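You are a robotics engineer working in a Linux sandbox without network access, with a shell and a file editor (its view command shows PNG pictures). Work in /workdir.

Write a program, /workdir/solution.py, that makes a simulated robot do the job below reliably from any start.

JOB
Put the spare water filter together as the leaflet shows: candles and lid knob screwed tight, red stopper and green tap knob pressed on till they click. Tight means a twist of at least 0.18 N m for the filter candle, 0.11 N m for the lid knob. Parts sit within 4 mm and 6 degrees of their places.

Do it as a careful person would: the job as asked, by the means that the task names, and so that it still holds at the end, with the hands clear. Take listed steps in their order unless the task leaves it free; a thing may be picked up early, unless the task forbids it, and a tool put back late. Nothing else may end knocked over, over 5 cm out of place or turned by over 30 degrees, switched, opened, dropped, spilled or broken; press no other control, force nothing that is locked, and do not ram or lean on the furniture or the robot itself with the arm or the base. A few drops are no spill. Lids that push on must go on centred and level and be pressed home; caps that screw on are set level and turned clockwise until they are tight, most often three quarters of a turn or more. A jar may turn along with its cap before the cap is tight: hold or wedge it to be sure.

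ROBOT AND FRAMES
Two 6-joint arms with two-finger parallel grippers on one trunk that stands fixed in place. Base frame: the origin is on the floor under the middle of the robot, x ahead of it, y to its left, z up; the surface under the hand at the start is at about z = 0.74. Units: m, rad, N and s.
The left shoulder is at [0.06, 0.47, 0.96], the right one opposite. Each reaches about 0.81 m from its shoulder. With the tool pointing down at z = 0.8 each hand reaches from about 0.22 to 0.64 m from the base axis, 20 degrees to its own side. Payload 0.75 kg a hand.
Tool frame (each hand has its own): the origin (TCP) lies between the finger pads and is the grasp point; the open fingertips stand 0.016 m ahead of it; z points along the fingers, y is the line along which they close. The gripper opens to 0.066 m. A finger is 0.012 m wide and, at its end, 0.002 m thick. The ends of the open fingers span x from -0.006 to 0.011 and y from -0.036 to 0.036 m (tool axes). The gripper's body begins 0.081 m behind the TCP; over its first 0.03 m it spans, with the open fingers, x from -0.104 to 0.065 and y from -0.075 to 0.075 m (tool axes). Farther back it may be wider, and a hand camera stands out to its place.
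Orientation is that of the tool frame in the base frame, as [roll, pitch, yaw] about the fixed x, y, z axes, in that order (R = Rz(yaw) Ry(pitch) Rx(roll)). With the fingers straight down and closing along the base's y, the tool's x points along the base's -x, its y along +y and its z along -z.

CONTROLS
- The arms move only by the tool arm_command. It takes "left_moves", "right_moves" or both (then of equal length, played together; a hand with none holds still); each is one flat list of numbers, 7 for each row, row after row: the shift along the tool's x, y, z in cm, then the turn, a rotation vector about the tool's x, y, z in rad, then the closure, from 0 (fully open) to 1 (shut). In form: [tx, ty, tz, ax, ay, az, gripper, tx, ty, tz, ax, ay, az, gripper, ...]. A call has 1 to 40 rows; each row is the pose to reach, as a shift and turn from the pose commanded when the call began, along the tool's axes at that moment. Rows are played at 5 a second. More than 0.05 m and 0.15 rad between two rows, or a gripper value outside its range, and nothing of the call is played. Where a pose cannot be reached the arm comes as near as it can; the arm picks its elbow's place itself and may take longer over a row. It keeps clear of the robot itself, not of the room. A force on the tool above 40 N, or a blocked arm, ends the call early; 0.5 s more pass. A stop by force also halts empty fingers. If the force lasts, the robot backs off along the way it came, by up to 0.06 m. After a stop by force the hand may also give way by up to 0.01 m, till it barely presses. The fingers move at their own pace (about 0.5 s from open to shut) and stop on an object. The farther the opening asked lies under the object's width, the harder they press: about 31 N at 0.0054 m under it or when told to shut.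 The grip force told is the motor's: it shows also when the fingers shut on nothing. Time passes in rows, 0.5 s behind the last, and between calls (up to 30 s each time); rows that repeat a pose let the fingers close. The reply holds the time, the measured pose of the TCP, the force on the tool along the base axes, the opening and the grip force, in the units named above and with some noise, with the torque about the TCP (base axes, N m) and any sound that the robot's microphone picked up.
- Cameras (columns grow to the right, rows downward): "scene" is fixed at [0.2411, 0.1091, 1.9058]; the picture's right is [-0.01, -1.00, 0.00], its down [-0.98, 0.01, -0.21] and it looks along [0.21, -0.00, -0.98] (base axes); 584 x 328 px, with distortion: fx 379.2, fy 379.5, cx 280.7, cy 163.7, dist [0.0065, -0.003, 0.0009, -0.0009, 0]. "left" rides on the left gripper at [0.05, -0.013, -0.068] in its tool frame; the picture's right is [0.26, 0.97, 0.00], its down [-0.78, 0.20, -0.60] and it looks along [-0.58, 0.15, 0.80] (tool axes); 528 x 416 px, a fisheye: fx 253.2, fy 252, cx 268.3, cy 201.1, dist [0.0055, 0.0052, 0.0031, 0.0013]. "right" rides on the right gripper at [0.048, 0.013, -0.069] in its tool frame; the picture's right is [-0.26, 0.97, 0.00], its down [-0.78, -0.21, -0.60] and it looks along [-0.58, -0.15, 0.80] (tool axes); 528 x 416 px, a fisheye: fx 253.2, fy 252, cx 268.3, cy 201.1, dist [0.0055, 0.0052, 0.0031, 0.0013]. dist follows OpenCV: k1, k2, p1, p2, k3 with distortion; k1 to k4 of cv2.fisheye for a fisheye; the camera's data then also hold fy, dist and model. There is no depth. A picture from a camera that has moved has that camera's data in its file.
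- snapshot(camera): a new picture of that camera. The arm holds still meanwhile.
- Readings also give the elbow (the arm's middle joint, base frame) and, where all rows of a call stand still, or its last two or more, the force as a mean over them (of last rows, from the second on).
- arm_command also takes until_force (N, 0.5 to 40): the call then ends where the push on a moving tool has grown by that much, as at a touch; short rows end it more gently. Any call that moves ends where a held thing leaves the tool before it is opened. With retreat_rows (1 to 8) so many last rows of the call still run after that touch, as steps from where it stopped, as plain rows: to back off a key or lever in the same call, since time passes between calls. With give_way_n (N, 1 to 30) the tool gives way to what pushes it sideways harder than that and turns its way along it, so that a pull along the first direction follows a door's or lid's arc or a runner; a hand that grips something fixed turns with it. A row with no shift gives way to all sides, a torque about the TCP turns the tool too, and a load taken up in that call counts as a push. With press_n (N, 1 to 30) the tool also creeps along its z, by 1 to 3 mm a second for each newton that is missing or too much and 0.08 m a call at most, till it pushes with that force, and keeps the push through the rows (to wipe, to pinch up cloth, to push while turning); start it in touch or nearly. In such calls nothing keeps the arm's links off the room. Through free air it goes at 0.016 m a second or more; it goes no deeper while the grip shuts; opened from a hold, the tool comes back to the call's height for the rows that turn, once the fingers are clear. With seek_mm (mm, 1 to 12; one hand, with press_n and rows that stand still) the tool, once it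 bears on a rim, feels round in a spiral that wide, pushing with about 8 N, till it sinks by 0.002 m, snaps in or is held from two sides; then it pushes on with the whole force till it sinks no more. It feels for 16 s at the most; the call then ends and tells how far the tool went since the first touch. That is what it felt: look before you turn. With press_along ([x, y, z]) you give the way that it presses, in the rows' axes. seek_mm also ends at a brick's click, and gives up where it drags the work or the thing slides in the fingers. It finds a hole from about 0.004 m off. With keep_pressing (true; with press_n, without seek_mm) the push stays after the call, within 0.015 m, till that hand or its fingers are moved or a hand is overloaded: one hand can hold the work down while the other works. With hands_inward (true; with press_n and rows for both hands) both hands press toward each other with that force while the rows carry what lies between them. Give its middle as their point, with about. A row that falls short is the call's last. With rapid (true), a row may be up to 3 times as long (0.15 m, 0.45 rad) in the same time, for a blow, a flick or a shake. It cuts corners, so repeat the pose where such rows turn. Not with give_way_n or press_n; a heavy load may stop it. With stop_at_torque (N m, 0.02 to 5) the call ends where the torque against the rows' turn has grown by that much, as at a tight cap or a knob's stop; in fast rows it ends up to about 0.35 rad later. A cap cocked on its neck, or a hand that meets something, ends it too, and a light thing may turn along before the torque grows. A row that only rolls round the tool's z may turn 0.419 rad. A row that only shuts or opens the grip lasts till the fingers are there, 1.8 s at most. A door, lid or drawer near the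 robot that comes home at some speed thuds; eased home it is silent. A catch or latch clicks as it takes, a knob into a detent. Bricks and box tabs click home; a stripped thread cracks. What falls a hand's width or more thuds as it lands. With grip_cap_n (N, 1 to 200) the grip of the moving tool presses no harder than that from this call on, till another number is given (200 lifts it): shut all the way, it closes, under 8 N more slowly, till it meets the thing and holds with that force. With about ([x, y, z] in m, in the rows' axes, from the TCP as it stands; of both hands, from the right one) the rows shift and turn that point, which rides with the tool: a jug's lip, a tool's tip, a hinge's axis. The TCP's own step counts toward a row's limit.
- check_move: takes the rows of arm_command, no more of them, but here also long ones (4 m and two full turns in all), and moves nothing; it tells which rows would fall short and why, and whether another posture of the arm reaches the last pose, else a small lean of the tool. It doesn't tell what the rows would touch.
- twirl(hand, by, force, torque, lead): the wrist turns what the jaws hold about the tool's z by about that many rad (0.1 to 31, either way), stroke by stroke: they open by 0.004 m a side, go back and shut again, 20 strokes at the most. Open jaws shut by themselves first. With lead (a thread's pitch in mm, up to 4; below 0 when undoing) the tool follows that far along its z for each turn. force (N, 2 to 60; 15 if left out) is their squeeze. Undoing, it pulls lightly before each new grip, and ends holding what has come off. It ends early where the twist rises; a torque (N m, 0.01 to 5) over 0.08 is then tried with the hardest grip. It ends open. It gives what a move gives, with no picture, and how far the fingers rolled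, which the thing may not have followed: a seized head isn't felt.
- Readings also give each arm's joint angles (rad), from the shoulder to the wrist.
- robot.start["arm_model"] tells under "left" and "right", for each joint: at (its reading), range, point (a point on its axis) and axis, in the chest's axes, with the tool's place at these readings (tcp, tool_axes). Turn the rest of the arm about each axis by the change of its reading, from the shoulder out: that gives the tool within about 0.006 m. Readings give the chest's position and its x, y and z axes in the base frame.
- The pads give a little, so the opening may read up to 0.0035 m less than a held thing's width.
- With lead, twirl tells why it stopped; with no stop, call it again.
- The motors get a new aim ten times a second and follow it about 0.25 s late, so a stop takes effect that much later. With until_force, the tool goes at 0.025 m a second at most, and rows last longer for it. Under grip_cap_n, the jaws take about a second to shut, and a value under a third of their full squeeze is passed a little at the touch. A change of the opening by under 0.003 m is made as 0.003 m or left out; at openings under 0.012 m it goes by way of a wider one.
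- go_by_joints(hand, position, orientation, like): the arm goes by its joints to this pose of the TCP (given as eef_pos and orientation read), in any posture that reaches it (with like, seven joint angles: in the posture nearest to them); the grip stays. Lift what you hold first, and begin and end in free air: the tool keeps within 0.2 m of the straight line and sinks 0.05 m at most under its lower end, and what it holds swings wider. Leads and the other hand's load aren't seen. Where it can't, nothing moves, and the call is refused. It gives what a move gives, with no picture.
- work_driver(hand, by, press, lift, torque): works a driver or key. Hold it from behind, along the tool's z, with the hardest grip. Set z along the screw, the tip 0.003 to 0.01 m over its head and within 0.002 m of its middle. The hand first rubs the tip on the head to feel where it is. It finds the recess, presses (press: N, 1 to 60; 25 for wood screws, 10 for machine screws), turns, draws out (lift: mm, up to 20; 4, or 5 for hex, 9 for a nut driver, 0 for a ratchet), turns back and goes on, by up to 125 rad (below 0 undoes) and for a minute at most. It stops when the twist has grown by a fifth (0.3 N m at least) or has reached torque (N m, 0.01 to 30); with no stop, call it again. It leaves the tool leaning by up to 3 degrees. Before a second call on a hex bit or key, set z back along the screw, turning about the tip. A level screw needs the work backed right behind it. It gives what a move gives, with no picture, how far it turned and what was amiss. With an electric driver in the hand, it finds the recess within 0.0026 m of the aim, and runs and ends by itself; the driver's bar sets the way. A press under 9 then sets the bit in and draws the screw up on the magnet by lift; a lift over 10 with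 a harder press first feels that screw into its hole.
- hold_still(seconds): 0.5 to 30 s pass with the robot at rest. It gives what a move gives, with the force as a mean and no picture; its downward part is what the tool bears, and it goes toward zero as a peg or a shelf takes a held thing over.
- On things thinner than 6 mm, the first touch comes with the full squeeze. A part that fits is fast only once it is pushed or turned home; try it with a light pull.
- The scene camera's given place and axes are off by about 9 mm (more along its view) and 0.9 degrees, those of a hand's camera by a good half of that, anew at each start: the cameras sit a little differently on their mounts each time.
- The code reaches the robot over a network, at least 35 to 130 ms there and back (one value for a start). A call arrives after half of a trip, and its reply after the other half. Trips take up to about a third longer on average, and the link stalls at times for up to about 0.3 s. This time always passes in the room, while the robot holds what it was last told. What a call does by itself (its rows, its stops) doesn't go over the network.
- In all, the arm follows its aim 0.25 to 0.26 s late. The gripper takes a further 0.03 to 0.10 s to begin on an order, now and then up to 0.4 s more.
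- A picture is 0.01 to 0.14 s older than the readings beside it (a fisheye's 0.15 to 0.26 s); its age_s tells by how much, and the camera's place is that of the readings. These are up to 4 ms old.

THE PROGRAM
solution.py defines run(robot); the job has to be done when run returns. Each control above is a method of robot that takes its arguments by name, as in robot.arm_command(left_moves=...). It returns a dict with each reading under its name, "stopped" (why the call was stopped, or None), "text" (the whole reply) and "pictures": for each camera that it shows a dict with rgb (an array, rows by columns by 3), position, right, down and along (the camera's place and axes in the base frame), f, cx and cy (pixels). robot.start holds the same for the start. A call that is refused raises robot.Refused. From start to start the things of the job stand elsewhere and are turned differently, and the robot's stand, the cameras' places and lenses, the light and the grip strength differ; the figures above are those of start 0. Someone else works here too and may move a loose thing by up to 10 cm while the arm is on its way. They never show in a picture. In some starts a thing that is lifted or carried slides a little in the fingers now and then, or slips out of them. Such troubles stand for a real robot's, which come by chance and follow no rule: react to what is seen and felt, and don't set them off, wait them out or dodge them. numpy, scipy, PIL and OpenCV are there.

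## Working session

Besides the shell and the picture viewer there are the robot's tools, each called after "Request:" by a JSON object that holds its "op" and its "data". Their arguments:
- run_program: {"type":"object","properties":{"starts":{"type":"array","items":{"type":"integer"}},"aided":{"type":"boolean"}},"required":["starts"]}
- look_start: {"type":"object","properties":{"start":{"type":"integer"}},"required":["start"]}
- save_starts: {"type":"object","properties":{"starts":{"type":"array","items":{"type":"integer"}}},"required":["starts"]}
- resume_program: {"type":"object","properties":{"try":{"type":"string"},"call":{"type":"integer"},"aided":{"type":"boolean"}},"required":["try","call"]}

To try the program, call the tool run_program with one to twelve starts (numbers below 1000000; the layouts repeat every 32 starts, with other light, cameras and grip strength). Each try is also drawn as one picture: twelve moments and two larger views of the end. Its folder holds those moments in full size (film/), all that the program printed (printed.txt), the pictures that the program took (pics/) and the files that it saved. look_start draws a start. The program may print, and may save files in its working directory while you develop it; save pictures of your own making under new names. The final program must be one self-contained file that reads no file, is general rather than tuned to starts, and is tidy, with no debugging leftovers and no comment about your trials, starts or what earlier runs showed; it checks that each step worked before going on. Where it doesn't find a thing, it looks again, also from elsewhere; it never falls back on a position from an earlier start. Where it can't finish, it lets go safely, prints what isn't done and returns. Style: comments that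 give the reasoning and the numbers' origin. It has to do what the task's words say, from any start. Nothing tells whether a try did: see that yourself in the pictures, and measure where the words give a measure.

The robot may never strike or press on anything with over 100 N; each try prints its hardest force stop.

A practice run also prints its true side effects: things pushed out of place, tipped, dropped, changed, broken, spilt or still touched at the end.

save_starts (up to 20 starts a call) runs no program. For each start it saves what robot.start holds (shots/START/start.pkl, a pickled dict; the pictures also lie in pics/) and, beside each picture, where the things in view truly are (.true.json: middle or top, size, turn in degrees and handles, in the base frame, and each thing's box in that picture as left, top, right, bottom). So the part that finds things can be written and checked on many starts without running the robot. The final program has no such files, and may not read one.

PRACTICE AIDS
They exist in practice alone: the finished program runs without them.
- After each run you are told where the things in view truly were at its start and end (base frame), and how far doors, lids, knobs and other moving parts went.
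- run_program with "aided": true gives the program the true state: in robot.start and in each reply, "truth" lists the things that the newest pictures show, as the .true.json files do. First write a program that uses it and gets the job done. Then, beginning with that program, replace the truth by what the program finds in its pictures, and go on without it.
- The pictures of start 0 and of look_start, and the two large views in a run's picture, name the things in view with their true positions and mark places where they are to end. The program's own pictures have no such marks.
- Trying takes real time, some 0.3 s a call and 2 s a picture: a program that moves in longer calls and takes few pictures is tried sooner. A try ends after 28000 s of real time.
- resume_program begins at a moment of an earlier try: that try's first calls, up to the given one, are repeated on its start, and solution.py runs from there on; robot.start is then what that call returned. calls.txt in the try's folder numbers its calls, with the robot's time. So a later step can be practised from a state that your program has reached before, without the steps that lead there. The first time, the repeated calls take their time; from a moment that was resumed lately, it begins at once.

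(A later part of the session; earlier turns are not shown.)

```bash
cd /workdir && cat src/a_geometry.py src/b_arm.py
```

```text
"""Puts the spare water filter together, in the leaflet's order.

1. Both hand cameras survey the table. Models of the parts are fitted to the pictures together with each arm's joint
   offsets and camera mount, which brings the readings' error of several millimetres and degrees down to about one.
2. The crock is drawn to a place over which a hand can point straight down.
3. Each part is looked at, taken, looked at in the hand and over its seat, and felt into place. A part that lies, or is
   out of one arm's reach, is set down on the way: on the table, or upright in the candle holder.
4. Each step is checked: a click by its sound, a screw by its turns and its twist, the rest by looking. After a mishap
   the hands are freed, what has gone astray is looked for, and the step is begun anew.

Units are m, rad and N unless a name or comment says otherwise.
"""
import re
from itertools import product

import cv2
import numpy as np
from scipy.optimize import linear_sum_assignment
from scipy.spatial import ConvexHull
from scipy.spatial.transform import Rotation

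MM = 0.001
DEG = np.pi / 180
UP = np.array([0.0, 0.0, 1.0])


class Mishap(Exception):
    """Something went otherwise than planned; the step is begun anew."""


class Trouble(Exception):
    """A step that cannot be done; the message says why."""


# ----------------------------------------------------------------------------
# Rigid motions. Poses are 4x4 matrices; leading axes hold batches of them.
# ----------------------------------------------------------------------------

def shift(x=0.0, y=0.0, z=0.0):
    place = np.stack(np.broadcast_arrays(x, y, z), -1)
    T = np.tile(np.eye(4), place.shape[:-1] + (1, 1))
    T[..., :3, 3] = place
    return T


def spin(axis, angle):
    """A turn about the axis 'x', 'y' or 'z'."""
    angle = np.asarray(angle, float)
    i, j = {"x": (1, 2), "y": (2, 0), "z": (0, 1)}[axis]
    T = np.tile(np.eye(4), angle.shape + (1, 1))
    T[..., i, i] = T[..., j, j] = np.cos(angle)
    T[..., j, i] = np.sin(angle)
    T[..., i, j] = -np.sin(angle)
    return T


def pose(place, axes):
    T = np.eye(4)
    T[:3, :3], T[:3, 3] = axes, place
    return T


def inv(T):
    U = np.array(T, float)
    U[..., :3, :3] = np.swapaxes(T[..., :3, :3], -1, -2)
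    U[..., :3, 3] = -np.einsum("...ji,...j->...i", T[..., :3, :3], T[..., :3, 3])
    return U


def apply(T, points):
    points = np.asarray(points, float)
    if points.ndim == 1:
        return T[..., :3, :3] @ points + T[..., :3, 3]
    return points @ np.swapaxes(T[..., :3, :3], -1, -2) + T[..., None, :3, 3]


def twist(x):
    """The pose for six numbers: a shift, then a rotation vector."""
    return pose(x[:3], cv2.Rodrigues(np.array(x[3:6], float))[0])


def untwist(T):
    return np.r_[T[:3, 3], Rotation.from_matrix(T[:3, :3]).as_rotvec()]


def norm(v):
    return np.linalg.norm(v, axis=-1)


def unit(v):
    return v / (norm(v)[..., None] + 1e-12)


def angle_between(a, b):
    return np.arctan2(norm(np.cross(a, b)), np.sum(a * b, -1))


def millimetres(*rows):
    return np.array(rows, float) * MM


# ----------------------------------------------------------------------------
# The arms
# ----------------------------------------------------------------------------

# Link lengths, and the angle by which the upper arm's dog-leg sets the elbow off, as in robot.start["arm_model"].
UPPER_ARM, FOREARM, HAND, DOG_LEG = 0.3059, 0.3, 0.1997, 0.1974
SHOULDER = {"left": np.array([0.06, 0.47, 0.96]), "right": np.array([0.06, -0.47, 0.96])}
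# Waist, shoulder, elbow, forearm roll, wrist pitch, wrist roll. These ranges lie inside the robot's own: they keep the
# elbow and the wrist from straightening (singular), and the hand from folding onto the forearm.
JOINT_LOW = np.array([-1.2, -1.5, 0.40, -2.2, 0.25, -2.9])
JOINT_HIGH = np.array([2.0, 1.21, 2.75, 2.2, 1.95, 2.9])
FULL_OPENING = 0.066
# The hand cameras' places in the tool frame as the robot gives them (shift, rotation vector).
GIVEN_MOUNT = {"left": twist([0.0479, -0.0127, -0.07, -0.5434, -0.4185, 1.2642]),
               "right": twist([0.0479, 0.0127, -0.07, -0.4477, -0.5825, 1.7592])}
# Half the play that friction leaves each joint when its aim is ramped to and fro (rad), without the shoulder's load.
DEAD_BAND = np.array([2.5, -1.5, 4.0, 2.3, 3.5, 2.0]) * 1e-3
# The joints' springs (N m a rad), from the force readings as single aims are moved with the hand blocked.
STIFFNESS = np.array([70, 300, 230, 25, 72, 7])


class Link:
    """The robot and its newest readings."""

    def __init__(self, robot):
        self.robot = robot
        self.reply = robot.start
        self.sounds = []

    def call(self, control, **arguments):
        try:
            reply = getattr(self.robot, control)(**arguments)
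        except self.robot.Refused as refusal:
            raise Mishap(f"{control} was refused: {refusal}") from refusal
        if "left_eef_pos" in reply:
            self.reply = reply
        self.sounds += re.findall(r"heard: (.*)", reply["text"])
        return reply


class Arm:
    """One arm, addressed in true poses.

    The joints read off by constant angles and the shoulder stands a little off its place, so the true pose of the
    tool is base * (ideal arm at reading + offsets). Both, and the camera's mount, are found by adjust().

    Rows are relative to a commanded pose that is never told. `aim` stands for it: the posture in which the joints would
    come to rest without friction or touch. It is put right after every free move, which also takes up the arm's sag.
    """

    def __init__(self, link, side):
        self.link, self.side = link, side
        self.sign = 1 if side == "right" else -1
        self.shoulder = SHOULDER[side]
        self.offsets, self.base, self.mount = np.zeros(6), np.eye(4), GIVEN_MOUNT[side]
        self.cast = None
        self.aim = self.q
        self.closure = 0.0
        self.held, self.grip_width = None, 0.0

    # Kinematics

    def chain(self, q):
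        """The frames after each joint of the ideal arm; the last is the tool's."""
        q = np.asarray(q, float)
        waist = shift(*self.shoulder) @ spin("z", self.sign * q[..., 0])
        upper = waist @ spin("y", q[..., 1] + DOG_LEG)
        elbow = upper @ shift(z=UPPER_ARM) @ spin("y", q[..., 2] - DOG_LEG)
        roll = elbow @ shift(z=FOREARM) @ spin("z", self.sign * q[..., 3])
        wrist = roll @ spin("y", q[..., 4])
        return waist, upper, elbow, roll, wrist, wrist @ spin("z", self.sign * q[..., 5]) @ shift(z=HAND)

    def ideal_ik(self, T):
        """Joint angles of the ideal arm with the elbow up; NaN beyond its reach."""
        wrist = T[..., :3, 3] - HAND * T[..., :3, 2] - self.shoulder
        d = norm(wrist)
        waist = np.arctan2(wrist[..., 1], wrist[..., 0])
        line = np.arctan2(norm(wrist[..., :2]), wrist[..., 2])
        with np.errstate(invalid="ignore"):
            upper = line - np.arccos((UPPER_ARM**2 + d * d - FOREARM**2) / (2 * UPPER_ARM * d))
            fore = line + np.arccos((FOREARM**2 + d * d - UPPER_ARM**2) / (2 * FOREARM * d))
        M = spin("y", -fore) @ spin("z", -waist) @ T
        return np.stack([self.sign * waist, upper - DOG_LEG, fore - upper + DOG_LEG,
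                         self.sign * np.arctan2(M[..., 1, 2], M[..., 0, 2]),
                         np.arctan2(norm(M[..., :2, 2]), M[..., 2, 2]),
                         self.sign * np.arctan2(M[..., 2, 1], -M[..., 2, 0])], -1)

    def fk(self, q):
        return self.base @ self.chain(q + self.offsets)[-1]

    def ik(self, T):
        return self.ideal_ik(inv(self.base) @ T) - self.offsets

    def strain(self, q):
        """How awkward a posture is: 0 well inside the joints' ranges, infinite outside them."""
        room = np.minimum(q - JOINT_LOW, JOINT_HIGH - q)
        cost = (np.clip(1 - room / [0.2, 0.2, 0.3, 0.9, 0.4, 0.4], 0, 1) ** 2).sum(-1)
        return np.where((room >= 0).all(-1), cost, np.inf)

    # Readings

    def reading(self, name):
        return self.link.reply[f"{self.side}_{name}"]

    @property
    def q(self):
        """The joint readings, taken from the pose reading, which is the less noisy of the two."""
        axes = Rotation.from_euler("xyz", self.reading("orientation")).as_matrix()
        q = self.ideal_ik(pose(self.reading("eef_pos"), axes))
        coarse = np.delete(np.array(self.reading("joint angles"), float), 2)
        return q if abs(q - coarse).max() < 0.03 else coarse

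    @property
    def tool(self):
        return self.fk(self.q)

    @property
    def width(self):
        return self.reading("grip_width")

    @property
    def emptied(self):
        """Whether the fingers have closed in since they took hold."""
        return self.width < max(self.grip_width - 2.5 * MM, self.grip_width / 2)

    @property
    def load(self):
        """The upward force on the tool."""
        return self.reading("wrist_force")[2]

    @property
    def twist(self):
        """The torque with which the tool turns something clockwise about its z."""
        return -self.chain(self.q)[-1][:3, 2] @ self.reading("torque")

    # Motion

    def rows(self, aims, closures):
        """Rows for arm_command that lead through these joint aims."""
        steps = inv(self.chain(self.aim)[-1]) @ self.chain(aims)[-1]
        turns = Rotation.from_matrix(steps[:, :3, :3]).as_rotvec()
        return np.c_[steps[:, :3, 3] * 100, turns, np.broadcast_to(closures, len(aims))].ravel().tolist()

    def play(self, aims, closures=None, free=True, **options):
        """One arm_command; `free` says that the hand bears on nothing. Returns why it was stopped, or None."""
        closures = np.atleast_1d(self.closure if closures is None else closures)
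        before = self.q
        reply = self.link.call("arm_command", **{f"{self.side}_moves": self.rows(aims, closures)}, **options)
        self.closure = float(closures[-1])
        if reply["stopped"]:
            self.aim = self.q  # the robot has put the commanded pose about where the tool is
            if self.held and "left the tool" in reply["stopped"]:
                raise Mishap(f"the {self.held.name} slipped out of the fingers")
        else:
            self.aim = self.reckon_aim(before, aims) if free else aims[-1]
        return reply["stopped"]

    def nudge(self, aim, rows=3):
        """A small step in or near touch. The row is repeated, so that the force is read as a mean."""
        return self.play(np.array([aim] * rows), free=False)

    def relax(self):
        """Take the load off the joints' springs, so that nothing jumps when the fingers open."""
        self.follow([self.q], 0.02, free=False)

    def band(self):
        """How far friction lets each joint rest to either side of its aim; the shoulder's band grows with its load."""
        reach = norm((self.chain(self.q)[3][:3, 3] - self.shoulder)[:2])
        return DEAD_BAND + [0, 0.028 * reach, 0, 0, 0, 0]

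    def reckon_aim(self, rest, aims):
        """The aim after a free move from the posture `rest`: a joint that has just been driven along trails it by the
        whole of its band, any other lies within its band."""
        band, heading = self.band(), np.zeros(6)
        for aim in aims:
            pulled = np.clip(rest, aim - band, aim + band)
            heading = np.where(pulled != rest, np.sign(pulled - rest), heading)
            rest = pulled
        driven = (heading != 0) & (abs(aims[-1] - rest) > 0.9 * band)
        return self.q + np.where(driven, heading * band, np.clip(aims[-1] - self.q, -band, band))

    def follow(self, path, speed=0.04, **options):
        """Play a line through joint aims, easing in and out; speed is in m a row."""
        path = np.vstack([self.aim, path])
        fine = np.vstack([np.linspace(a, b, 24, endpoint=False) for a, b in zip(path, path[1:])] + [path[-1]])
        T = self.chain(fine)[-1]
        cosine = (np.einsum("nij,nij->n", T[1:, :3, :3], T[:-1, :3, :3]) - 1) / 2
        effort = np.maximum(norm(np.diff(T[:, :3, 3], axis=0)) / speed,
                            np.arccos(np.clip(cosine, -1, 1)) / min(0.12, 5 * speed))
        length = np.r_[0, np.cumsum(effort + 1e-9)]
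        pace = np.ones(int(np.ceil(length[-1])))
        if len(pace) > 2:
            pace = np.r_[0.3, 0.7, pace[2:], 0.7, 0.3]
        marks = np.cumsum(pace) / pace.sum() * length[-1]
        aims = np.stack([np.interp(marks, length, column) for column in fine.T], 1)
        # 20 rows of 0.12 rad keep a call's rotation vectors clear of their wrap at pi.
        for start in range(0, len(aims), 20):
            stopped = self.play(aims[start:start + 20], **options)
            if stopped:
                return stopped
        return None

    def glide(self, T, speed=0.02, **options):
        """Move the tool along a straight line to T, each joint aimed ahead by its friction."""
        start = self.tool
        step = untwist(inv(start) @ T)
        count = int(norm(step[:3]) / 0.015 + norm(step[3:]) / 0.1) + 1
        line = self.ik(np.array([start @ twist(step * (k + 1) / count) for k in range(count)]))
        if not np.isfinite(line).all():
            raise Mishap(f"a straight move leaves the {self.side} arm's reach")
        line[:, 5] = np.unwrap(np.r_[self.q[5], line[:, 5]])[1:]
        return self.follow(self.lead(line), speed, **options)

    def lead(self, line):
        """Aims that make the joints follow this line; one that has next to no way to go is left alone."""
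        heading = np.sign(np.diff(np.vstack([self.q, line]), axis=0))
        matters = abs(line - self.q) > 2e-3
        return np.where(matters, line + heading * self.band(), self.aim)

    def settle(self, T, tolerance=1.2 * MM):
        """Glide to T until the readings agree; a turn counts by what it does 0.1 m from the TCP."""
        for _ in range(4):
            miss = untwist(inv(T) @ self.tool)
            if max(norm(miss[:3]), 0.1 * norm(miss[3:])) < tolerance or self.glide(T):
                return

    def slopes(self, point):
        """How a point that rides with the tool moves with each joint."""
        q = self.q
        return (apply(self.fk(q + 1e-4 * np.eye(6)), point) - apply(self.fk(q), point)).T / 1e-4

    def wrist_aim(self, point, move):
        """Aims that shift a riding point sideways by `move` with the wrist alone, whose steps are the finest."""
        slope = self.slopes(point)[:2, 3:]
        step = np.linalg.solve(slope.T @ slope + np.diag([1e-3, 1e-3, 0.1]), slope.T @ move[:2])
        step = np.r_[0, 0, 0, np.clip(step, -0.02, 0.02)]
        return np.where(abs(step) > 1e-3, self.q + step + np.sign(step) * self.band(), self.aim)

    def trim(self, point, goal, tolerance=0.4 * MM):
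        """Bring a riding point over goal."""
        for _ in range(5):
            miss = goal - apply(self.tool, point)
            if norm(miss[:2]) < tolerance or self.play(self.wrist_aim(point, miss)[None]):
                return

    def sink(self, point, goal, step):
        """Lower a riding point by a small step. Only the shoulder goes down and the wrist keeps the point over goal,
        so that the other joints' jerks stay out of it and a blocked step does not push sideways."""
        slope = self.slopes(point)[:, 1]
        turn = -step / slope[2]
        aim = self.wrist_aim(point, goal - apply(self.tool, point) - slope * turn)
        aim[1] = max(aim[1], self.q[1] + self.band()[1]) + turn
        return self.nudge(aim)

    def spring(self, force):
        """How far the aims must lie beyond the joints for the tool to press straight down with that force."""
        return -force * self.slopes(np.zeros(3))[2] / STIFFNESS

    def grip(self, opening):
        closure = float(np.clip(1 - opening / FULL_OPENING, 0, 1))
        if closure != self.closure:
            self.play(np.array([self.aim] * 2), closure, free=False)
```

```bash
cd /workdir && cat src/c_parts.py
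```

```text
# ----------------------------------------------------------------------------
# Shapes. Lengths are given in mm, measured from the parts' outlines in hand-camera pictures.
# ----------------------------------------------------------------------------

TABLE = 0.74


def circle(count):
    angles = np.linspace(0, 2 * np.pi, int(count), endpoint=False)
    return np.c_[np.cos(angles), np.sin(angles), 0 * angles]


class Solid:
    """A solid of revolution about the z axis of `at`. Its (radius, height) profile has the material on its left."""

    CELL, BORDER = 0.5 * MM, 50 * MM

    def __init__(self, profile, colour=None, at=np.eye(4)):
        self.profile, self.colour, self.at, self.back = millimetres(*profile), colour, at, inv(at)
        self.edges = np.diff(self.profile, axis=0)
        self.normals = unit(self.edges[:, ::-1] * [1, -1])
        self.field = None

    def distance(self, points):
        """Signed distance from the surface, looked up in a table; it levels off at BORDER."""
        if self.field is None:
            corners = (self.profile + self.BORDER) / self.CELL
            whole = np.vstack([corners, (corners * [-1, 1] + [2 * self.BORDER / self.CELL, 0])])
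            inside = np.zeros(np.ceil(corners.max(0) + self.BORDER / self.CELL).astype(int)[::-1], np.uint8)
            cv2.fillPoly(inside, list(np.round(whole).astype(np.int32).reshape(2, -1, 2)), 1)
            self.field = self.CELL * (cv2.distanceTransform(1 - inside, cv2.DIST_L2, 5)
                                      - cv2.distanceTransform(inside, cv2.DIST_L2, 5))
        p = apply(self.back, points)
        cells = [np.clip((v + self.BORDER) / self.CELL + 0.5, 0, n - 1).astype(int)
                 for v, n in zip((p[:, 2], np.hypot(p[:, 0], p[:, 1])), self.field.shape)]
        return self.field[cells[0], cells[1]]

    def hides(self, points, eye):
        """Which points this solid hides from the eye: the rays are cut with each cone and disc of its surface."""
        p = apply(self.back, points)
        ray = apply(self.back, eye) - p
        length = norm(ray)[:, None]
        (px, py, pz), (dx, dy, dz) = p.T[:, :, None], (ray / length).T[:, :, None]
        (r0, z0), (dr, rise) = self.profile[:-1].T, self.edges.T
        with np.errstate(all="ignore"):
            t = (z0 - pz) / dz
            along = (np.hypot(px + t * dx, py + t * dy) - r0) / dr
            hit = (rise == 0) & (t > MM) & (t < length) & (along > 0) & (along < 1)
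            slope = dr / rise
            r = r0 + slope * (pz - z0)
            a, b = dx * dx + dy * dy - (slope * dz) ** 2, px * dx + py * dy - r * slope * dz
            root = np.sqrt(b * b - a * (px * px + py * py - r * r))
            for t in ((-b - root) / a, (-b + root) / a):
                along = (pz + t * dz - z0) / rise
                hit |= (t > MM) & (t < length) & (along > 0) & (along < 1)
        return hit.any(1)

    def skin(self, gap=4 * MM):
        rings = [start + edge * f for start, edge in zip(self.profile, self.edges)
                 for f in np.arange(0, 1, min(1, 3 * gap / norm(edge)))]
        return apply(self.at, np.vstack([circle(1 + 2 * np.pi * r / gap) * r + UP * z for r, z in rings]))

    def outline(self, eye, gap):
        """Points where the surface turns away from the eye, and the directions that lead out of the silhouette."""
        eye = apply(self.back, eye)
        points, outward = [], []
        for i, (r, z) in enumerate(self.profile[:-1]):
            before, after = self.normals[i - 1], self.normals[i]
            if r > 0 and before[0] * after[1] - before[1] * after[0] > 0:
                e = circle(np.clip(2 * np.pi * r / gap, 16, 120))
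                p = e * r + UP * z
                n0, n1 = e * before[0] + UP * before[1], e * after[0] + UP * after[1]
                turns = (n0 * (eye - p)).sum(1) * (n1 * (eye - p)).sum(1) < 0
                points.append(p[turns])
                outward.append(across(e[:, [1, 0, 2]] * [-1, 1, 0], eye - p, n0 + n1)[turns])
            cosine = (r - after[1] * (eye[2] - z) / max(after[0], 1e-9)) / (norm(eye[:2]) + 1e-9)
            if after[0] > 0.1 and abs(cosine) < 1:
                count = max(1, int(norm(self.edges[i]) / gap))
                line = self.profile[i] + (np.arange(count)[:, None] + 0.5) / count * self.edges[i]
                for angle in np.arctan2(eye[1], eye[0]) + np.arccos(cosine) * np.array([1, -1]):
                    e = np.array([np.cos(angle), np.sin(angle), 0])
                    points.append(line[:, :1] * e + line[:, 1:] * UP)
                    outward.append(np.tile(e * after[0] + UP * after[1], (count, 1)))
        points, outward = apply(self.at, np.vstack(points)), np.vstack(outward) @ self.at[:3, :3].T
        return points, outward


class Ring:
    """A circle on a surface where a colour ends. `facing` is the surface's normal and `outward` leads out of the
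    colour, both as (radial, axial)."""

    def __init__(self, radius, height, facing, outward, colour, at=np.eye(4)):
        self.radius, self.height, self.colour, self.at = radius * MM, height * MM, colour, at
        self.facing, self.outward = facing, outward

    def outline(self, eye, gap):
        e = circle(np.clip(2 * np.pi * self.radius / gap, 16, 120))
        p = e * self.radius + UP * self.height
        sight = unit(apply(inv(self.at), eye) - p)
        seen = ((e * self.facing[0] + UP * self.facing[1]) * sight).sum(1) > 0.25
        outward = across(e[:, [1, 0, 2]] * [-1, 1, 0], sight, e * self.outward[0] + UP * self.outward[1])
        return apply(self.at, p[seen]), outward[seen] @ self.at[:3, :3].T


def across(tangent, sight, side):
    """The direction across an edge as the eye sees it, toward the given side."""
    n = unit(np.cross(tangent, sight))
    return n * np.sign((n * side).sum(1))[:, None]


class Block:
    """A box between two corners."""

    def __init__(self, low, high, colour=None, at=np.eye(4)):
        (self.low, self.high), self.colour, self.at, self.back = millimetres(low, high), colour, at, inv(at)

    def distance(self, points):
        p = apply(self.back, points)
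        out = np.maximum(self.low - p, p - self.high)
        return norm(np.maximum(out, 0)) + np.minimum(out.max(1), 0)

    def hides(self, points, eye):
        p = apply(self.back, points)
        with np.errstate(all="ignore"):
            t = (np.array([self.low, self.high])[:, None] - p) / (apply(self.back, eye) - p)
        return np.maximum(t.min(0).max(1), 0.01) < np.minimum(t.max(0).min(1), 1)

    def skin(self, gap=8 * MM):
        axes = [np.linspace(a, b, int((b - a) / gap) + 2) for a, b in zip(self.low, self.high)]
        p = np.stack(np.meshgrid(*axes), -1).reshape(-1, 3)
        return apply(self.at, p[((p == self.low) | (p == self.high)).sum(1) >= 2])

    def outline(self, eye, gap):
        """The border of the -y face: that of a thin sheet seen from its front."""
        (x0, y, z0), (x1, _, z1) = self.low, self.high
        corners = apply(self.at, [(x0, y, z0), (x1, y, z0), (x1, y, z1), (x0, y, z1)])
        sides = np.repeat(np.roll(corners, -1, 0) - corners, 20, 0)
        points = np.repeat(corners, 20, 0) + sides * np.tile(np.linspace(0.05, 0.95, 20), 4)[:, None]
        return points, across(sides, eye - points, points - corners.mean(0))


def cylinder(radius, low, high, colour=None, at=np.eye(4)):
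    return Solid([(0, low), (radius, low), (radius, high), (0, high)], colour, at)


class Kind:
    """A sort of thing.

    solids: the room that it takes up
    marks: what it is seen by, if not by its solids; `aloft` replaces them when it is in the hand or on its side
    keys: marks that show how a round thing is turned
    rest, tipped: how it stands or lies on the table, and how after falling over
    stud, bore: the length of the stud, or the radius of the hole, at its foot
    floor: the height at which it would catch a small thing that is dropped on it
    """

    def __init__(self, name, solids, marks=None, aloft=None, keys=(), rest=np.eye(4), tipped=None,
                 stud=0, bore=0, floor=0):
        self.name, self.solids, self.marks, self.aloft, self.keys = name, solids, marks or solids, aloft, list(keys)
        self.rests = [rest] if tipped is None else [rest, tipped]
        self.stud, self.bore, self.floor = millimetres(stud, bore, floor)
        self.skin = np.vstack([solid.skin() for solid in solids])
        low, high = self.skin.min(0), self.skin.max(0)
        self.middle, self.radius, self.height = (low + high) / 2, high[0], high[2]
        self.reach = norm(self.skin - self.middle).max()
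        self.big = self.reach > 0.07


class Thing:
    """A thing of the job. T is its pose in the base frame, or in the tool frame while an arm holds it. It moves with
    its carrier, the thing on which it sits. There it may be fitted (as the leaflet wants it), and fast (screwed or
    snapped on) too. If it is astray, it has to be looked for."""

    def __init__(self, kind, T):
        self.kind, self.marks = kind, kind.marks
        self.carrier, self.offset = None, T
        self.arm = self.hold = self.bound_for = None
        self.fitted = self.fast = self.pivots = self.astray = False
        self.rested = []  # where it has been set down
        self.turned = 0.0  # how far it has been screwed
        self.in_sight = 0  # how many points of its outline showed at the last look

    @property
    def T(self):
        return self.offset if self.carrier is None else self.carrier.T @ self.offset

    @T.setter
    def T(self, T):
        self.offset = T if self.carrier is None else inv(self.carrier.T) @ T

    def put(self, T, carrier=None, arm=None):
        self.carrier, self.arm = carrier, arm
        self.T = T

    @property
    def name(self):
        return self.kind.name

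    @property
    def middle(self):
        return apply(self.T, self.kind.middle)

    @property
    def lies(self):
        return self.T[2, 2] < 0.9

    @property
    def shown(self):
        return self.kind.aloft if self.kind.aloft and (self.arm or self.lies) else self.marks

    @property
    def root(self):
        return self if self.carrier is None else self.carrier.root

    def distance(self, points):
        p = apply(inv(self.T), points)
        return np.min([solid.distance(p) for solid in self.kind.solids], 0)


def lying(height, droop=0.0):
    """On its side, the axis along x; `height` is that of the thing's origin, `droop` the tilt of its top."""
    return shift(z=height * MM) @ spin("y", np.pi / 2 + droop)


# Each thing's origin is on its axis at its lowest point as built in; z is up. The crock's tap points along -y, and
# the leaflet has the chamber's candle sockets on the tap's side and the stopper's hole opposite.
PEG = shift(0, -0.1205, 0.056)
STOPPER_HOLE = shift(0, 0.036)
SOCKETS = [shift(x, -0.012) for x in (-0.030, 0.030)]
HOLDER_HOLES = [shift(x, 0, 0.016) for x in (-0.062, 0.0023, 0.0623)]
SIDEWAYS, UPWARD = (1, 0), (0, 1)

TAP = [cylinder(8, 78, 112, "white", shift(z=0.040) @ spin("x", np.pi / 2)),
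       Solid([(0, -40), (5, -40), (10, -24), (10, -2), (4, -2), (4, 7), (0, 7)], "white", PEG)]
CROCK_SHELL = Solid([(0, 0), (74, 0), (78, 5), (78, 120), (72, 120), (72, 22), (5, 22), (5, 35), (0, 35)])
CROCK = Kind("crock", [CROCK_SHELL] + TAP, [Solid([(0, 2), (74.4, 2), (77.8, 5.3), (78, 119.5), (0, 119.5)], "cream")],
             keys=TAP, floor=22)
CHAMBER = Kind("upper chamber",
               [Solid([(0, 0), (62, 0), (62, 10), (75, 11), (76, 95), (72, 95), (72, 14), (59, 13), (59, 4), (0, 4)])],
               [Solid([(0, 0), (62, 0), (62, 10), (75, 11.7), (76, 95), (0, 95)], "sky")],
               keys=[Ring(9.5, 6.5, UPWARD, SIDEWAYS, "brass", socket) for socket in SOCKETS],
               tipped=lying(75.5), floor=4)
LID_BODY = Solid([(0, 0), (68, 0), (68, 8), (77, 8), (77, 10.3), (11.2, 18), (11.2, 34), (0, 34)], "sky")
LID = Kind("lid", [LID_BODY, cylinder(3, 34, 44)], [LID_BODY], floor=14)
COLLAR = Kind("collar",
              [Solid([(66.2, 0), (71, 0), (71, 8), (80.8, 8), (80.5, 19.7), (66.2, 19.7), (66.2, 0)], "blue")])
CARTRIDGE = Kind("cartridge", [Solid([(0, 0), (21.8, 0), (21.8, 74), (20, 76), (0, 76)], "white")],
                 tipped=lying(21.8), bore=5.5)
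SEAL = Kind("seal", [Solid([(9.7, 0), (18.2, 0), (18.2, 10), (9.7, 10), (9.7, 0)], "black")])
TAP_KNOB = Kind("tap knob", [Solid([(0, 0), (11.8, 0), (11.3, 19), (0, 19)], "green")], tipped=lying(11.7), bore=4)
# The lid knob's side mirrors the table and merges with its own shadow there, so it is found by its top.
LID_KNOB_BODY = Solid([(0, 0), (15.7, 0), (15.7, 19.5), (10, 21.3), (0, 22)], "gloss")
LID_KNOB = Kind("lid knob", [LID_KNOB_BODY], [Ring(15.7, 19.5, UPWARD, SIDEWAYS, "grey")], aloft=[LID_KNOB_BODY],
                tipped=lying(15.7), bore=3.3)
STOPPER = Kind("stopper", [Solid([(0, 0), (4.5, 0), (4.5, 6), (11, 6), (11, 10), (7, 10), (7, 41), (0, 41)], "red")],
               rest=lying(12.2, 7.4 * DEG), stud=6)
CANDLE_FOOT = [(0, 0), (4, 0), (4, 8), (18, 8), (18, 18)]
CANDLE_STONE = [(17.3, 18), (17.3, 72), (16.4, 76), (14.3, 79.2), (11, 81.4), (7, 82), (0, 82)]
CANDLE = Kind("candle", [Solid(CANDLE_FOOT + CANDLE_STONE)],
              [Solid([(0, 18)] + CANDLE_STONE, "stone"), Solid(CANDLE_FOOT + [(0, 18)], "blue")],
              rest=lying(18.5, 1.5 * DEG), stud=8.5)
HOLDER = Kind("holder", [Block((-90, -28, 0), (90, 28, 16))],
              [Ring(5.5, 0, UPWARD, SIDEWAYS, "hole", hole) for hole in HOLDER_HOLES], floor=16)
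LEAFLET_SHEET = Block((-210, 0, 0), (210, 4, 297), "white", shift(y=-0.0965) @ spin("x", -27 * DEG))
LEAFLET = Kind("leaflet", [LEAFLET_SHEET, Block((-210, -20, 0), (210, 96, 140))], [LEAFLET_SHEET])

# A finger's cross-sections in the tool frame: z, then x from and to, then y from and to beyond half the opening.
FINGER = millimetres((15.1, -0.8, 9.4, -0.1, 0), (5.2, -4.7, 12, 1.1, 3.5), (-14.9, -10.7, 15.5, 2.4, 13.4),
                     (-38.6, -19.1, 20.6, 4.7, 22.5), (-46.8, -21.9, 28.1, 5.4, 23.7), (-53.4, -24.3, 28.7, 6.1, 24.3),
                     (-63, -20, 22, 7, 26), (-81, -20, 20, 7, 27))


def finger_corners(opening, steps):
    """The four long edges of both fingers, as an array of finger, section, corner, xyz."""
    marks = np.arange(0, len(FINGER) - 1 + 1e-9, 1 / steps)
    z, x0, x1, y0, y1 = (np.interp(marks, np.arange(len(FINGER)), column) for column in FINGER.T)
    return np.array([np.stack([np.c_[x, side * (y + opening / 2), z]
                               for x, y in ((x0, y0), (x1, y0), (x1, y1), (x0, y1))], 1) for side in (1, -1)])
```

```bash
cd /workdir && cat src/f_hands.py
```

```text
# ----------------------------------------------------------------------------
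# Looking, taking and setting down
# ----------------------------------------------------------------------------

# Tool places (x, y, z), yaws and leans from which the right hand's camera sees its half of the table from all sides;
# the left hand takes the mirror image. They differ in every joint, which is what shows the joints' offsets.
SURVEY = [(0.24, -0.50, 0.99, -0.2, 0.0), (0.46, -0.56, 0.96, 1.5, 0.0), (0.50, -0.38, 0.98, -0.5, -0.1),
          (0.42, -0.30, 0.96, 0.9, 0.45), (0.30, -0.28, 1.08, 0.5, -0.25), (0.20, -0.22, 0.98, 0.0, 0.1),
          (0.27, -0.06, 0.98, 1.0, 0.0), (0.43, -0.10, 0.98, -1.2, -0.1), (0.44, -0.13, 0.97, 2.5, -0.2)]
# Freedoms for adjust(): a thing that was seen before, one seen a moment ago, one that may sit askew on its seat, one
# that may have fallen against another, and one in the hand, which the pads centre and square up.
NEARBY = np.array([2 * MM, 2 * MM, 1.5 * MM, 0.01, 0.01, 0.05])
JUST_SEEN = np.array([0.7 * MM, 0.7 * MM, 0.7 * MM, 0.003, 0.003, 0.01])
ASKEW = np.array([3 * MM, 3 * MM, 3 * MM, 0.04, 0.04, 0.1])
LEANING = np.array([6 * MM, 6 * MM, 6 * MM, 0.15, 0.15, 0.15])
IN_HAND = np.array([1.5 * MM, 0.7 * MM, 1 * MM, 0.007, 0.01, 0.01])
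# Where a hole is felt for, from where it is seen. The holes leave about 1 mm of play all round.
PECKS = np.vstack([np.zeros(3), 1.6 * MM * circle(6), 3 * MM * circle(10)])
# The push while screwing (N). With a friction of 0.35 at the chamber's radius it keeps the chamber or the lid from
# turning along up to 0.4 N m, twice the twist asked for.
PUSH = 16


def upright(T):
    return shift(*T[:3, 3]) @ spin("z", np.arctan2(T[1, 0], T[0, 0]))


def lost(thing, message):
    """A mishap that puts in doubt where a thing is."""
    thing.astray = True
    return Mishap(message)


class Hands(Planner):
    def __init__(self, robot):
        self.link = Link(robot)
        super().__init__([Arm(self.link, side) for side in ("left", "right")])

    # Moving

    def travel(self, arm, T):
        """Take the tool to T, with the other arm out of the way."""
        for other in self.arms:
            if other is not arm:
                self.park(other)
        self.go(arm, T)
        arm.settle(T, 2 * MM)

    def park(self, arm):
        if abs(arm.q - PARK).max() > 0.1:
            self.go(arm, arm.fk(PARK))

    def go(self, arm, T):
        for line, speed in zip(self.route(arm, T), (0.025, 0.04, 0.02)):
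            stopped = len(line) and arm.follow(arm.lead(line), speed)
            if stopped:
                raise Mishap(f"the {arm.side} arm was stopped: {stopped}")

    def lower(self, arm, T, near=5 * MM, force=6):
        """Go down to T, or till something bears with that force. Returns how far above T the tool stays.

        Friction sets the robot's own gentle stops off in free air, so from such a stop or from `near` on the arm goes
        in steps of 1.3 mm, each of which adds 8 N at most."""
        point = np.zeros(3) if arm.held is None else arm.held.T[:3, 3]
        goal = apply(T, point)

        def height():
            return apply(arm.tool, point)[2] - goal[2]

        if height() > near + 2 * MM:
            arm.glide(shift(z=near) @ T, until_force=15)
        free = arm.load
        for _ in range(int(height() / MM) + 6):
            before = height()
            if before < 0.6 * MM or arm.sink(point, goal, min(before, 1.3 * MM)):
                break
            if arm.load - free > force and before - height() < 0.6 * MM:
                break
        return height()

    def above(self, arm, T, height):
        """T raised by that height, or by as much of it as the arm reaches."""
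        raised = shift(z=np.linspace(height, 0, 6)) @ T
        return raised[np.argmax(np.isfinite(arm.strain(arm.ik(raised))))]

    # Looking

    def look(self, arm):
        arm.play(arm.aim[None])  # the picture is older than the readings, so the arm has to be at rest before it
        return View(arm, self.link.call("snapshot", camera=arm.side)["pictures"][arm.side])

    def views_of(self, place, count, distance=0.13, arms=None):
        """Up to so many views of a place. A big thing in the hand would fill the picture, so its arm takes none."""
        arms, views = [arm for arm in arms or self.arms if not (arm.held and arm.held.kind.big)], []
        for _ in range(count):
            arm, T = self.viewpoint(place, distance, arms, views)
            if arm:
                self.travel(arm, T)
                if not arm.held:
                    arm.grip(FULL_OPENING)
                views.append(self.look(arm))
        return views

    def look_round(self):
        places = [np.array([x, y, TABLE + 0.03]) for y in (0.45, 0.25, 0.08, -0.08, -0.25, -0.45) for x in (0.32, 0.56)]
        return [view for place in places for view in self.views_of(place, 1, 0.18)]

    def survey(self):
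        views = []
        for arm in self.arms:
            arm.follow([PARK])
        for arm in self.arms:
            for x, y, z, yaw, lean in SURVEY:
                arm.follow([arm.ik(shift(x, y * arm.sign, z) @ spin("z", yaw * arm.sign) @ spin("y", np.pi - lean))])
                views.append(self.look(arm))
            arm.follow([arm.ik(shift(0.35, -0.3 * arm.sign, 1.05) @ spin("y", np.pi)), PARK])
        self.world, missing, self.table = first_sight(views, self.arms)
        if missing:
            missing = share_out(self.look_round(), missing, self.world, self.table > 5 * MM)
        for kind in missing:
            if kind is not LEAFLET:
                raise Trouble(f"the {kind.name} is not to be found")

    def sighted(self, thing, views, freedom=NEARBY, span=10 * MM, least=SEEN):
        """Refit a thing near where it is believed to be; a lying candle or stopper is tried end for end too. If it does
        not show there, the belief is left as it was."""
        before, best = thing.T, (-1, thing.T)
        starts = [(before, reach) for reach in sorted({0, span})]
        if thing.arm is None and thing.lies and thing.kind.stud:
            starts.append((shift(*thing.middle) @ spin("z", np.pi) @ shift(*-thing.middle) @ before, span))
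        for thing.T, reach in starts:
            match(views, thing, self.world, reach, span / 4 + MM)
            adjust(views, {thing: freedom}, self.world, (16, 10, 5, 3, 2)[thing.arm is None:])
            score = evidence(views, thing, self.world)
            if score > best[0] + 0.1:
                best = (score, thing.T)
        score, T = best
        thing.T = T if score > least else before
        return score > least

    def refit(self, thing, views, freedom):
        """Let a thing's pose change by a wide freedom. Then shade can lead the fit astray, so the new pose is kept only
        if its outline lies clearly better on edges."""
        before, least = thing.T, support(views, thing, self.world) + 0.15
        self.sighted(thing, views, freedom, span=0, least=0.05)
        if support(views, thing, self.world) < max(least, 0.55):
            thing.T = before

    def confirm(self, thing, views, freedom=NEARBY, span=10 * MM):
        if not self.sighted(thing, views, freedom, span):
            raise lost(thing, f"the {thing.name} is not where it was")

    def orient(self, thing):
        """See how the crock or the chamber is turned; the chamber's sockets show from well above it only."""
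        height, distance = (0.12, 0.13) if thing.kind is CROCK else (0.01, 0.2)
        views = self.views_of(apply(thing.T, height * UP), 2, distance)
        self.confirm(thing, views, ON_TABLE, 0.03)
        find_turn(views, thing, self.world)

    def find_again(self, thing):
        """Look for a thing that is astray: with the things that it is stacked with, then on its own near its last
        place, and unless it is plain to see there, all over the table."""
        views = self.views_of(thing.middle + thing.kind.height / 2 * UP, 3, 0.17)
        if not self.find_stack(thing, views):
            score, found, views = self.find_alone(thing, views, norm((CELLS - thing.middle)[..., :2]) < 0.2)
            if score < 0.4:
                score, found, views = max((score, found, views), self.find_alone(thing, self.look_round(), True),
                                          key=lambda result: result[0])
            if score < SEEN:
                raise Trouble(f"the {thing.name} is not to be found")
            thing.put(found.T)
            thing.marks, thing.fitted = thing.kind.marks, False
            self.refit(thing, views, LEANING)
            if thing.kind.keys and not thing.lies:
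                self.orient(thing)
        thing.astray = False

    def find_stack(self, thing, views):
        """Things that sit on each other are moved together, so the stack is tried at all places within 11 cm, by a part
        that is sure to be in it. Returns whether the thing is still on it."""
        root, before = thing.root, thing.root.T
        part = thing.carrier if thing.carrier and not thing.fitted else thing
        apart = [other for other in self.world if other.root is not root]
        if len(apart) == len(self.world) - 1:
            return False
        if not self.sighted(part, views, least=0.4):
            twin = Thing(part.kind, part.T)
            match(views, twin, apart, 0.11, 5 * MM)
            root.T = twin.T @ inv(part.T) @ before
            if not self.sighted(part, views):
                root.T = before
                return False
        return part is thing or self.sighted(thing, views, ASKEW, thing.kind.radius / 3, least=0.3)

    def find_alone(self, thing, views, allowed):
        """The best sign of a thing on the allowed cells, checked from close by: its score, a twin there, the views."""
        others = [other for other in self.world if other is not thing]

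        def best(cells):
            found = search(views, thing.kind, others, cells & (self.table > 5 * MM), fallen=True)
            return next((pair for pair in found if not any(overlap(pair[1], other) for other in others)), (0, None))

        score, twin = best(allowed)
        if score > SEEN:
            views = self.views_of(twin.middle + thing.kind.height / 2 * UP, 3, 0.15) or views
            score, twin = best(norm((CELLS - twin.middle)[..., :2]) < 0.06)
        return score, twin, views

    def take_stock(self):
        """Find all small loose things anew, in case one was taken for another or has been moved unseen."""
        loose = [thing for thing in self.standing() if not thing.kind.big and thing.carrier is None]
        world = [thing for thing in self.world if thing not in loose]
        if not share_out(self.look_round(), [thing.kind for thing in loose], world, self.table > 5 * MM):
            self.world = world

    # Taking and setting down

    def grasp(self, move):
        """Close the fingers on a thing, after a look at it from 5 cm over the grasp."""
        arm, thing, hold = move.arm, move.thing, move.hold
        arm.grip(min(hold.opening, FULL_OPENING * (1 - arm.closure)))
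        self.travel(arm, self.above(arm, move.tool, 0.05))
        arm.grip(hold.opening)
        expected, view = move.tool, self.look(arm)
        self.confirm(thing, [view])
        if thing.kind.bore and not thing.lies and on_its_head(view, thing):
            thing.T = thing.T @ shift(z=thing.kind.height) @ spin("x", np.pi)
            raise Mishap(f"the {thing.name} stands on its head")
        if norm(untwist(inv(expected) @ move.tool)[3:]) > 30 * DEG:
            raise Mishap(f"the {thing.name} lies the other way round")
        # The joints stick and slip, now and then by 5 mm at the tool; then the way down is made anew.
        for tolerance in (2.5 * MM, 3.5 * MM, np.inf):
            arm.settle(self.above(arm, move.tool, 0.02))
            if self.lower(arm, move.tool) > 3 * MM:
                raise lost(thing, f"the hand met something on its way to the {thing.name}")
            arm.relax()
            if norm((arm.tool - move.tool)[:3, 3] * [0.7, 0.7, 1]) < tolerance:
                break
        self.close_on(arm, thing, hold)

    def grasp_in_place(self, thing):
        """Grasp a thing that is not to be lifted, with the better arm. Returns the move."""
        hold = HOLDS[thing.kind]
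        costs = {arm: self.costs_at(arm, thing, hold, thing.T, hold.opening)[hold.seating] for arm in self.arms}
        move = cheapest(Move(thing, arm, hold, costs[arm], None, hold.grasps[hold.seating]) for arm in self.arms)
        if move is None:
            raise Trouble(f"no hand can get at the {thing.name}")
        self.grasp(move)
        return move

    def haul(self, move, thing, motions):
        """Slide a thing that is grasped by these motions, each counted from where it stood, and let go of it. A drag of
        10 N makes the waist trail by 3 cm, so each stage is aimed ahead by what the last one trailed."""
        arm, before = move.arm, thing.T
        start = move.thing.T @ inv(move.pinched)
        for stage, motion in enumerate(list(motions) + [motions[-1]] * 5):
            miss = untwist(inv(motion @ start) @ arm.tool)
            arrived = stage >= len(motions) and norm(miss[:2]) < 0.8 * MM and abs(miss[5]) < DEG
            if arrived or arm.follow([arm.ik(motion @ start) + arm.aim - arm.q], 0.01, free=False):
                break
        arm.relax()
        after = arm.tool @ inv(start) @ before
        thing.T = upright(shift(z=before[2, 3] - after[2, 3]) @ after)
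        self.back_off(arm)

    def close_on(self, arm, thing, hold):
        arm.grip(hold.squeeze)
        if not -6 * MM < arm.width - hold.width < 4 * MM:
            arm.grip(hold.opening)
            raise lost(thing, f"the fingers did not close on the {thing.name}")
        arm.grip_width = arm.width

    def take(self, move):
        """Grasp a thing, lift it and see how it lies in the hand."""
        arm, thing = move.arm, move.thing
        self.grasp(move)
        # What hangs to one side of the pads may pivot between them; what hangs straight below them keeps its tilt.
        thing.pivots = thing.lies or thing.kind.big
        thing.put(move.pinched, arm=arm)
        arm.held, thing.hold, thing.bound_for = thing, move.hold, move.target
        arm.glide(self.above(arm, arm.tool, 0.03), 0.01)
        view = self.look(arm)
        self.check_hold(arm)
        self.sighted(thing, [view], IN_HAND * ([1, 1, 1, 3, 5, 3] if thing.pivots else 1), span=0, least=0.05)

    def check_hold(self, arm):
        if arm.emptied:
            raise Mishap(f"the {arm.held.name} slipped out of the fingers")

    def look_for_slide(self, arm):
        """See whether the held thing has slid down between the pads, or pivoted."""
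        thing, view = arm.held, self.look(arm)
        self.check_hold(arm)
        downward = 0.7 * MM + 3.5 * MM * abs(arm.tool[2, :3])
        self.refit(thing, [view], np.r_[downward, 0.01, 0.15 if thing.pivots else 0.015, 0.02])
        return view

    def let_go(self, arm, seat):
        thing = arm.held
        arm.relax()
        thing.put(arm.tool @ thing.T)
        arm.held = None
        self.back_off(arm)
        # A seat centres the thing; on the table it stays where the hand left it.
        astray = np.zeros(2) if seat.carrier else (thing.middle - apply(seat.T, thing.kind.middle))[:2]
        thing.put(shift(*astray) @ seat.T, seat.carrier)

    def back_off(self, arm):
        """Open the fingers as far as leaves them the most room, and rise off what they held."""
        way = self.column(arm, arm.tool)[:2]
        openings = np.minimum(arm.width + np.arange(8, 25, 2) * MM, FULL_OPENING)
        room = [gaps(apply(arm.fk(way), finger_points(opening)), self.standing()).min() for opening in openings]
        arm.grip(openings[np.argmax(room)])
        arm.glide(arm.fk(way[-1]), 0.008)

    def hover(self, arm, seat, depth):
        """Carry the held thing to a place over a seat that takes it `depth` deep, and look at both from clear above the
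        carrier. Returns the seat as turned to suit the hand."""
        thing, carrier = arm.held, seat.carrier
        turned = self.seating_turn(arm, seat)
        if turned is None:
            raise Mishap(f"the {thing.name} lies awkwardly in the hand")
        height = max(depth, carrier.kind.height - seat.offset[2, 3] if carrier else 0) + 0.015
        self.travel(arm, self.above(arm, turned.T @ inv(thing.T), height))
        view = self.look_for_slide(arm)
        if carrier and not self.sighted(carrier, [view], JUST_SEEN, span=0, least=0.12) and carrier.in_sight > 50:
            raise lost(carrier, f"the {carrier.name} is not where it was")
        return turned

    def land(self, arm, T, depth):
        """Lower the held thing to the pose T from clear above a rim `depth` high. Returns how far it stays above T."""
        thing = arm.held
        tool = T @ inv(thing.T)
        arm.settle(shift(z=depth + 4 * MM) @ tool)
        arm.trim(thing.T[:3, 3], T[:3, 3])
        height = self.lower(arm, shift(z=-5 * MM) @ tool, depth + 9 * MM) - 5 * MM
        self.check_hold(arm)
        if height < -4.3 * MM:
            raise Mishap(f"nothing is under the {thing.name}")
        if height > depth + 7 * MM:
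            raise Mishap(f"something is under the {thing.name}")
        return height

    def feel_in(self, arm, seat, depth):
        """Lower the held thing into a seat whose rim would keep it `depth` too high. Where it lands on the rim, it is
        lifted and tried a little to the side; dragging it over the rim would turn it in the fingers.

        The camera tells the thing's height to about 2 mm. So a shallow drop may show only against a try that stayed
        higher, and then the lowest try is made again."""
        pecks, tries = list(PECKS), []
        while pecks and len(tries) < 20:
            offset = pecks.pop(0)
            height = self.land(arm, shift(*offset) @ seat.T, depth)
            tries.append((height, offset))
            lowest, best = min(tries, key=lambda pair: pair[0])
            inside = np.clip(max(pair[0] for pair in tries) - 2.2 * MM, depth - 3 * MM, depth - MM)
            if height < inside:
                return
            if lowest < inside and len(tries) % 2 == 0:
                pecks.insert(0, best)
            arm.relax()
            arm.glide(shift(z=6 * MM) @ arm.tool)
        raise Mishap(f"the {arm.held.name} does not go in")

    def set_down(self, arm, place):
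        thing = arm.held
        thing.rested.append(apply(place.T, thing.kind.middle))
        depth = thing.kind.stud if place.carrier else 0
        place = self.hover(arm, place, depth)
        if place.carrier:
            self.feel_in(arm, place, depth)
        elif self.lower(arm, shift(z=-3 * MM) @ place.T @ inv(thing.T), 8 * MM, 4) > 9 * MM:
            raise Mishap(f"something is under the {thing.name}")
        self.let_go(arm, place)

    def free_hands(self):
        """After a mishap: lift the hands off the work, look for what is astray, and put down what they still hold."""
        for arm in self.arms:
            if arm.held:
                arm.relax()
                arm.glide(self.above(arm, arm.tool, 0.025), 0.008)
                if arm.emptied:
                    self.write_off(arm)
            elif abs(arm.q - PARK).max() > 0.1:
                arm.relax()
                self.back_off(arm)
        for thing in self.standing():
            if thing.astray:
                self.find_again(thing)
        for arm in self.arms:
            if arm.held:
                self.look_for_slide(arm)
                self.set_down(arm, self.place_aside(arm))

    def write_off(self, arm):
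        """The held thing has slipped out. It is likeliest to be straight below: in its seat, if that is there."""
        thing, seat = arm.held, arm.held.bound_for
        last = arm.tool @ thing.T
        if seat and seat.carrier and norm((last - seat.T)[:2, 3]) < 0.02:
            thing.put(seat.T, seat.carrier)
        else:
            thing.put(shift(*floors(self.standing())[cell_of(last[:3, 3])]) @ thing.kind.rests[0])
        arm.held, thing.astray = None, True

    # Fastening

    def press(self, arm, most):
        """Press the held thing straight down, 2 N harder each time, till it snaps in."""
        start, lead, heard = arm.tool, arm.aim - arm.q, len(self.link.sounds)
        for force in np.arange(2, 1.5 * most, 2):
            sunk = start[2, 3] - arm.tool[2, 3]
            if "snap" in self.link.sounds[heard:] or arm.load > most or sunk > 6 * MM:
                break
            arm.nudge(arm.ik(shift(z=-sunk) @ start) + lead + arm.spring(force))
        if "snap" not in self.link.sounds[heard:]:
            arm.held.T = inv(arm.tool) @ start @ arm.held.T  # it has not given way, so the pads have slid along it
            raise Mishap(f"the {arm.held.name} did not click")

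    def turning(self, arm, centre, angles, push=PUSH):
        """Aims that push the held part down and turn it on by these angles, clockwise about centre."""
        part = arm.tool @ arm.held.T
        lag = arm.sign * (arm.aim - arm.q)[5]
        parts = shift(*(centre - part[:3, 3])[:2]) @ upright(part) @ spin("z", -lag - np.asarray(angles))
        return arm.ik(parts @ inv(arm.held.T)) + arm.spring(push)

    def regrip(self, arm, centre, roll):
        """Wind the wrist to that roll. The backs of the open fingers would catch on the chamber's rim and swing the
        chamber off its seat, so they open by 3 mm a side only and rise by 1 cm, which leaves them 6 mm of room."""
        thing, tcp = arm.held, np.zeros(3)
        arm.relax()
        part = shift(*centre[:2], (arm.tool @ thing.T)[2, 3])
        goal = (part @ thing.hold.grasps[0, 0])[:3, 3]
        arm.grip(thing.hold.width + 6 * MM)
        arm.glide(pose(goal + 0.01 * UP, (upright(arm.tool) @ spin("x", np.pi))[:3, :3]))
        arm.trim(tcp, goal, MM)
        if arm.follow([np.r_[arm.aim[:5], roll * arm.sign]], stop_at_torque=0.2):
            raise Mishap(f"the fingers caught on something beside the {thing.name}")
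        for _ in range(12):
            if arm.tool[2, 3] > goal[2] + MM:
                arm.sink(tcp, goal, 1.3 * MM)
        arm.trim(tcp, goal)
        self.close_on(arm, thing, thing.hold)
        thing.T = inv(arm.tool) @ part

    def tighten(self, arm, centre, tight, most):
        """Go on turning in steps, by `most` rad or till the twist, read at rest, passes `tight`. At the thread's end it
        rises by 1.2 N m a rad, so the steps shrink as it grows."""
        twist = 0
        while arm.sign * arm.q[5] < 2.85 and (most > 0 or twist > 0.1):
            step = np.clip((tight - twist) / 2, 0.03, 0.12)
            arm.nudge(self.turning(arm, centre, step), 5)
            twist, most = arm.twist, most - step
            if twist > tight:
                return True
        return False

    def screw(self, arm, turns, tight):
        """Turn the held part down its thread of so many turns till it takes the twist `tight`. Returns whether it does.

        The last of the way is made in steps. The robot's own stop on torque is only a guard: it tells no peak, and
        springs back so that the carrier turns."""
        thing, centre = arm.held, (arm.tool @ arm.held.T)[:3, 3]
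        end = 2 * np.pi * turns
        while True:
            arm.nudge(self.turning(arm, centre, 0))
            places = [centre]
            while arm.sign * arm.q[5] < 2.3:
                roll = arm.sign * arm.q[5]
                # Well past the expected end, the thread has caught late or not at all, and steps would take too long.
                run = min(1.55, 2.55 - roll, end - 0.5 - thing.turned if thing.turned < end + 1.5 else 1)
                stopped = run < 0.22 or arm.play(self.turning(arm, centre, np.arange(0.11, run, 0.11)), free=False,
                                                 stop_at_torque=0.16)
                done = (stopped or arm.twist > 0.12) and self.tighten(arm, centre, tight, 0.6)
                self.check_hold(arm)
                thing.turned += max(arm.sign * arm.q[5] - roll, 0.1)
                if done or thing.turned > end + 4 * np.pi:
                    return done
                places.append((arm.tool @ thing.T)[:3, 3])
            # The thread leads the hand round its true axis, so the part seems to circle about that.
            centre = np.mean(places[:4], 0)
            self.regrip(arm, centre, -2.6)

    def unscrew(self, arm, turns):
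        """Turn the held part back till it is sure to be off its thread."""
        thing, centre = arm.held, (arm.tool @ arm.held.T)[:3, 3]
        for _ in range(int(min(thing.turned, 2 * np.pi * turns) + 2)):
            if arm.sign * arm.q[5] < -1.7:
                self.regrip(arm, centre, 2.6)
            arm.play(self.turning(arm, centre, np.linspace(-0.1, -1, 10), 4), free=False)
        thing.turned = 0.0
```

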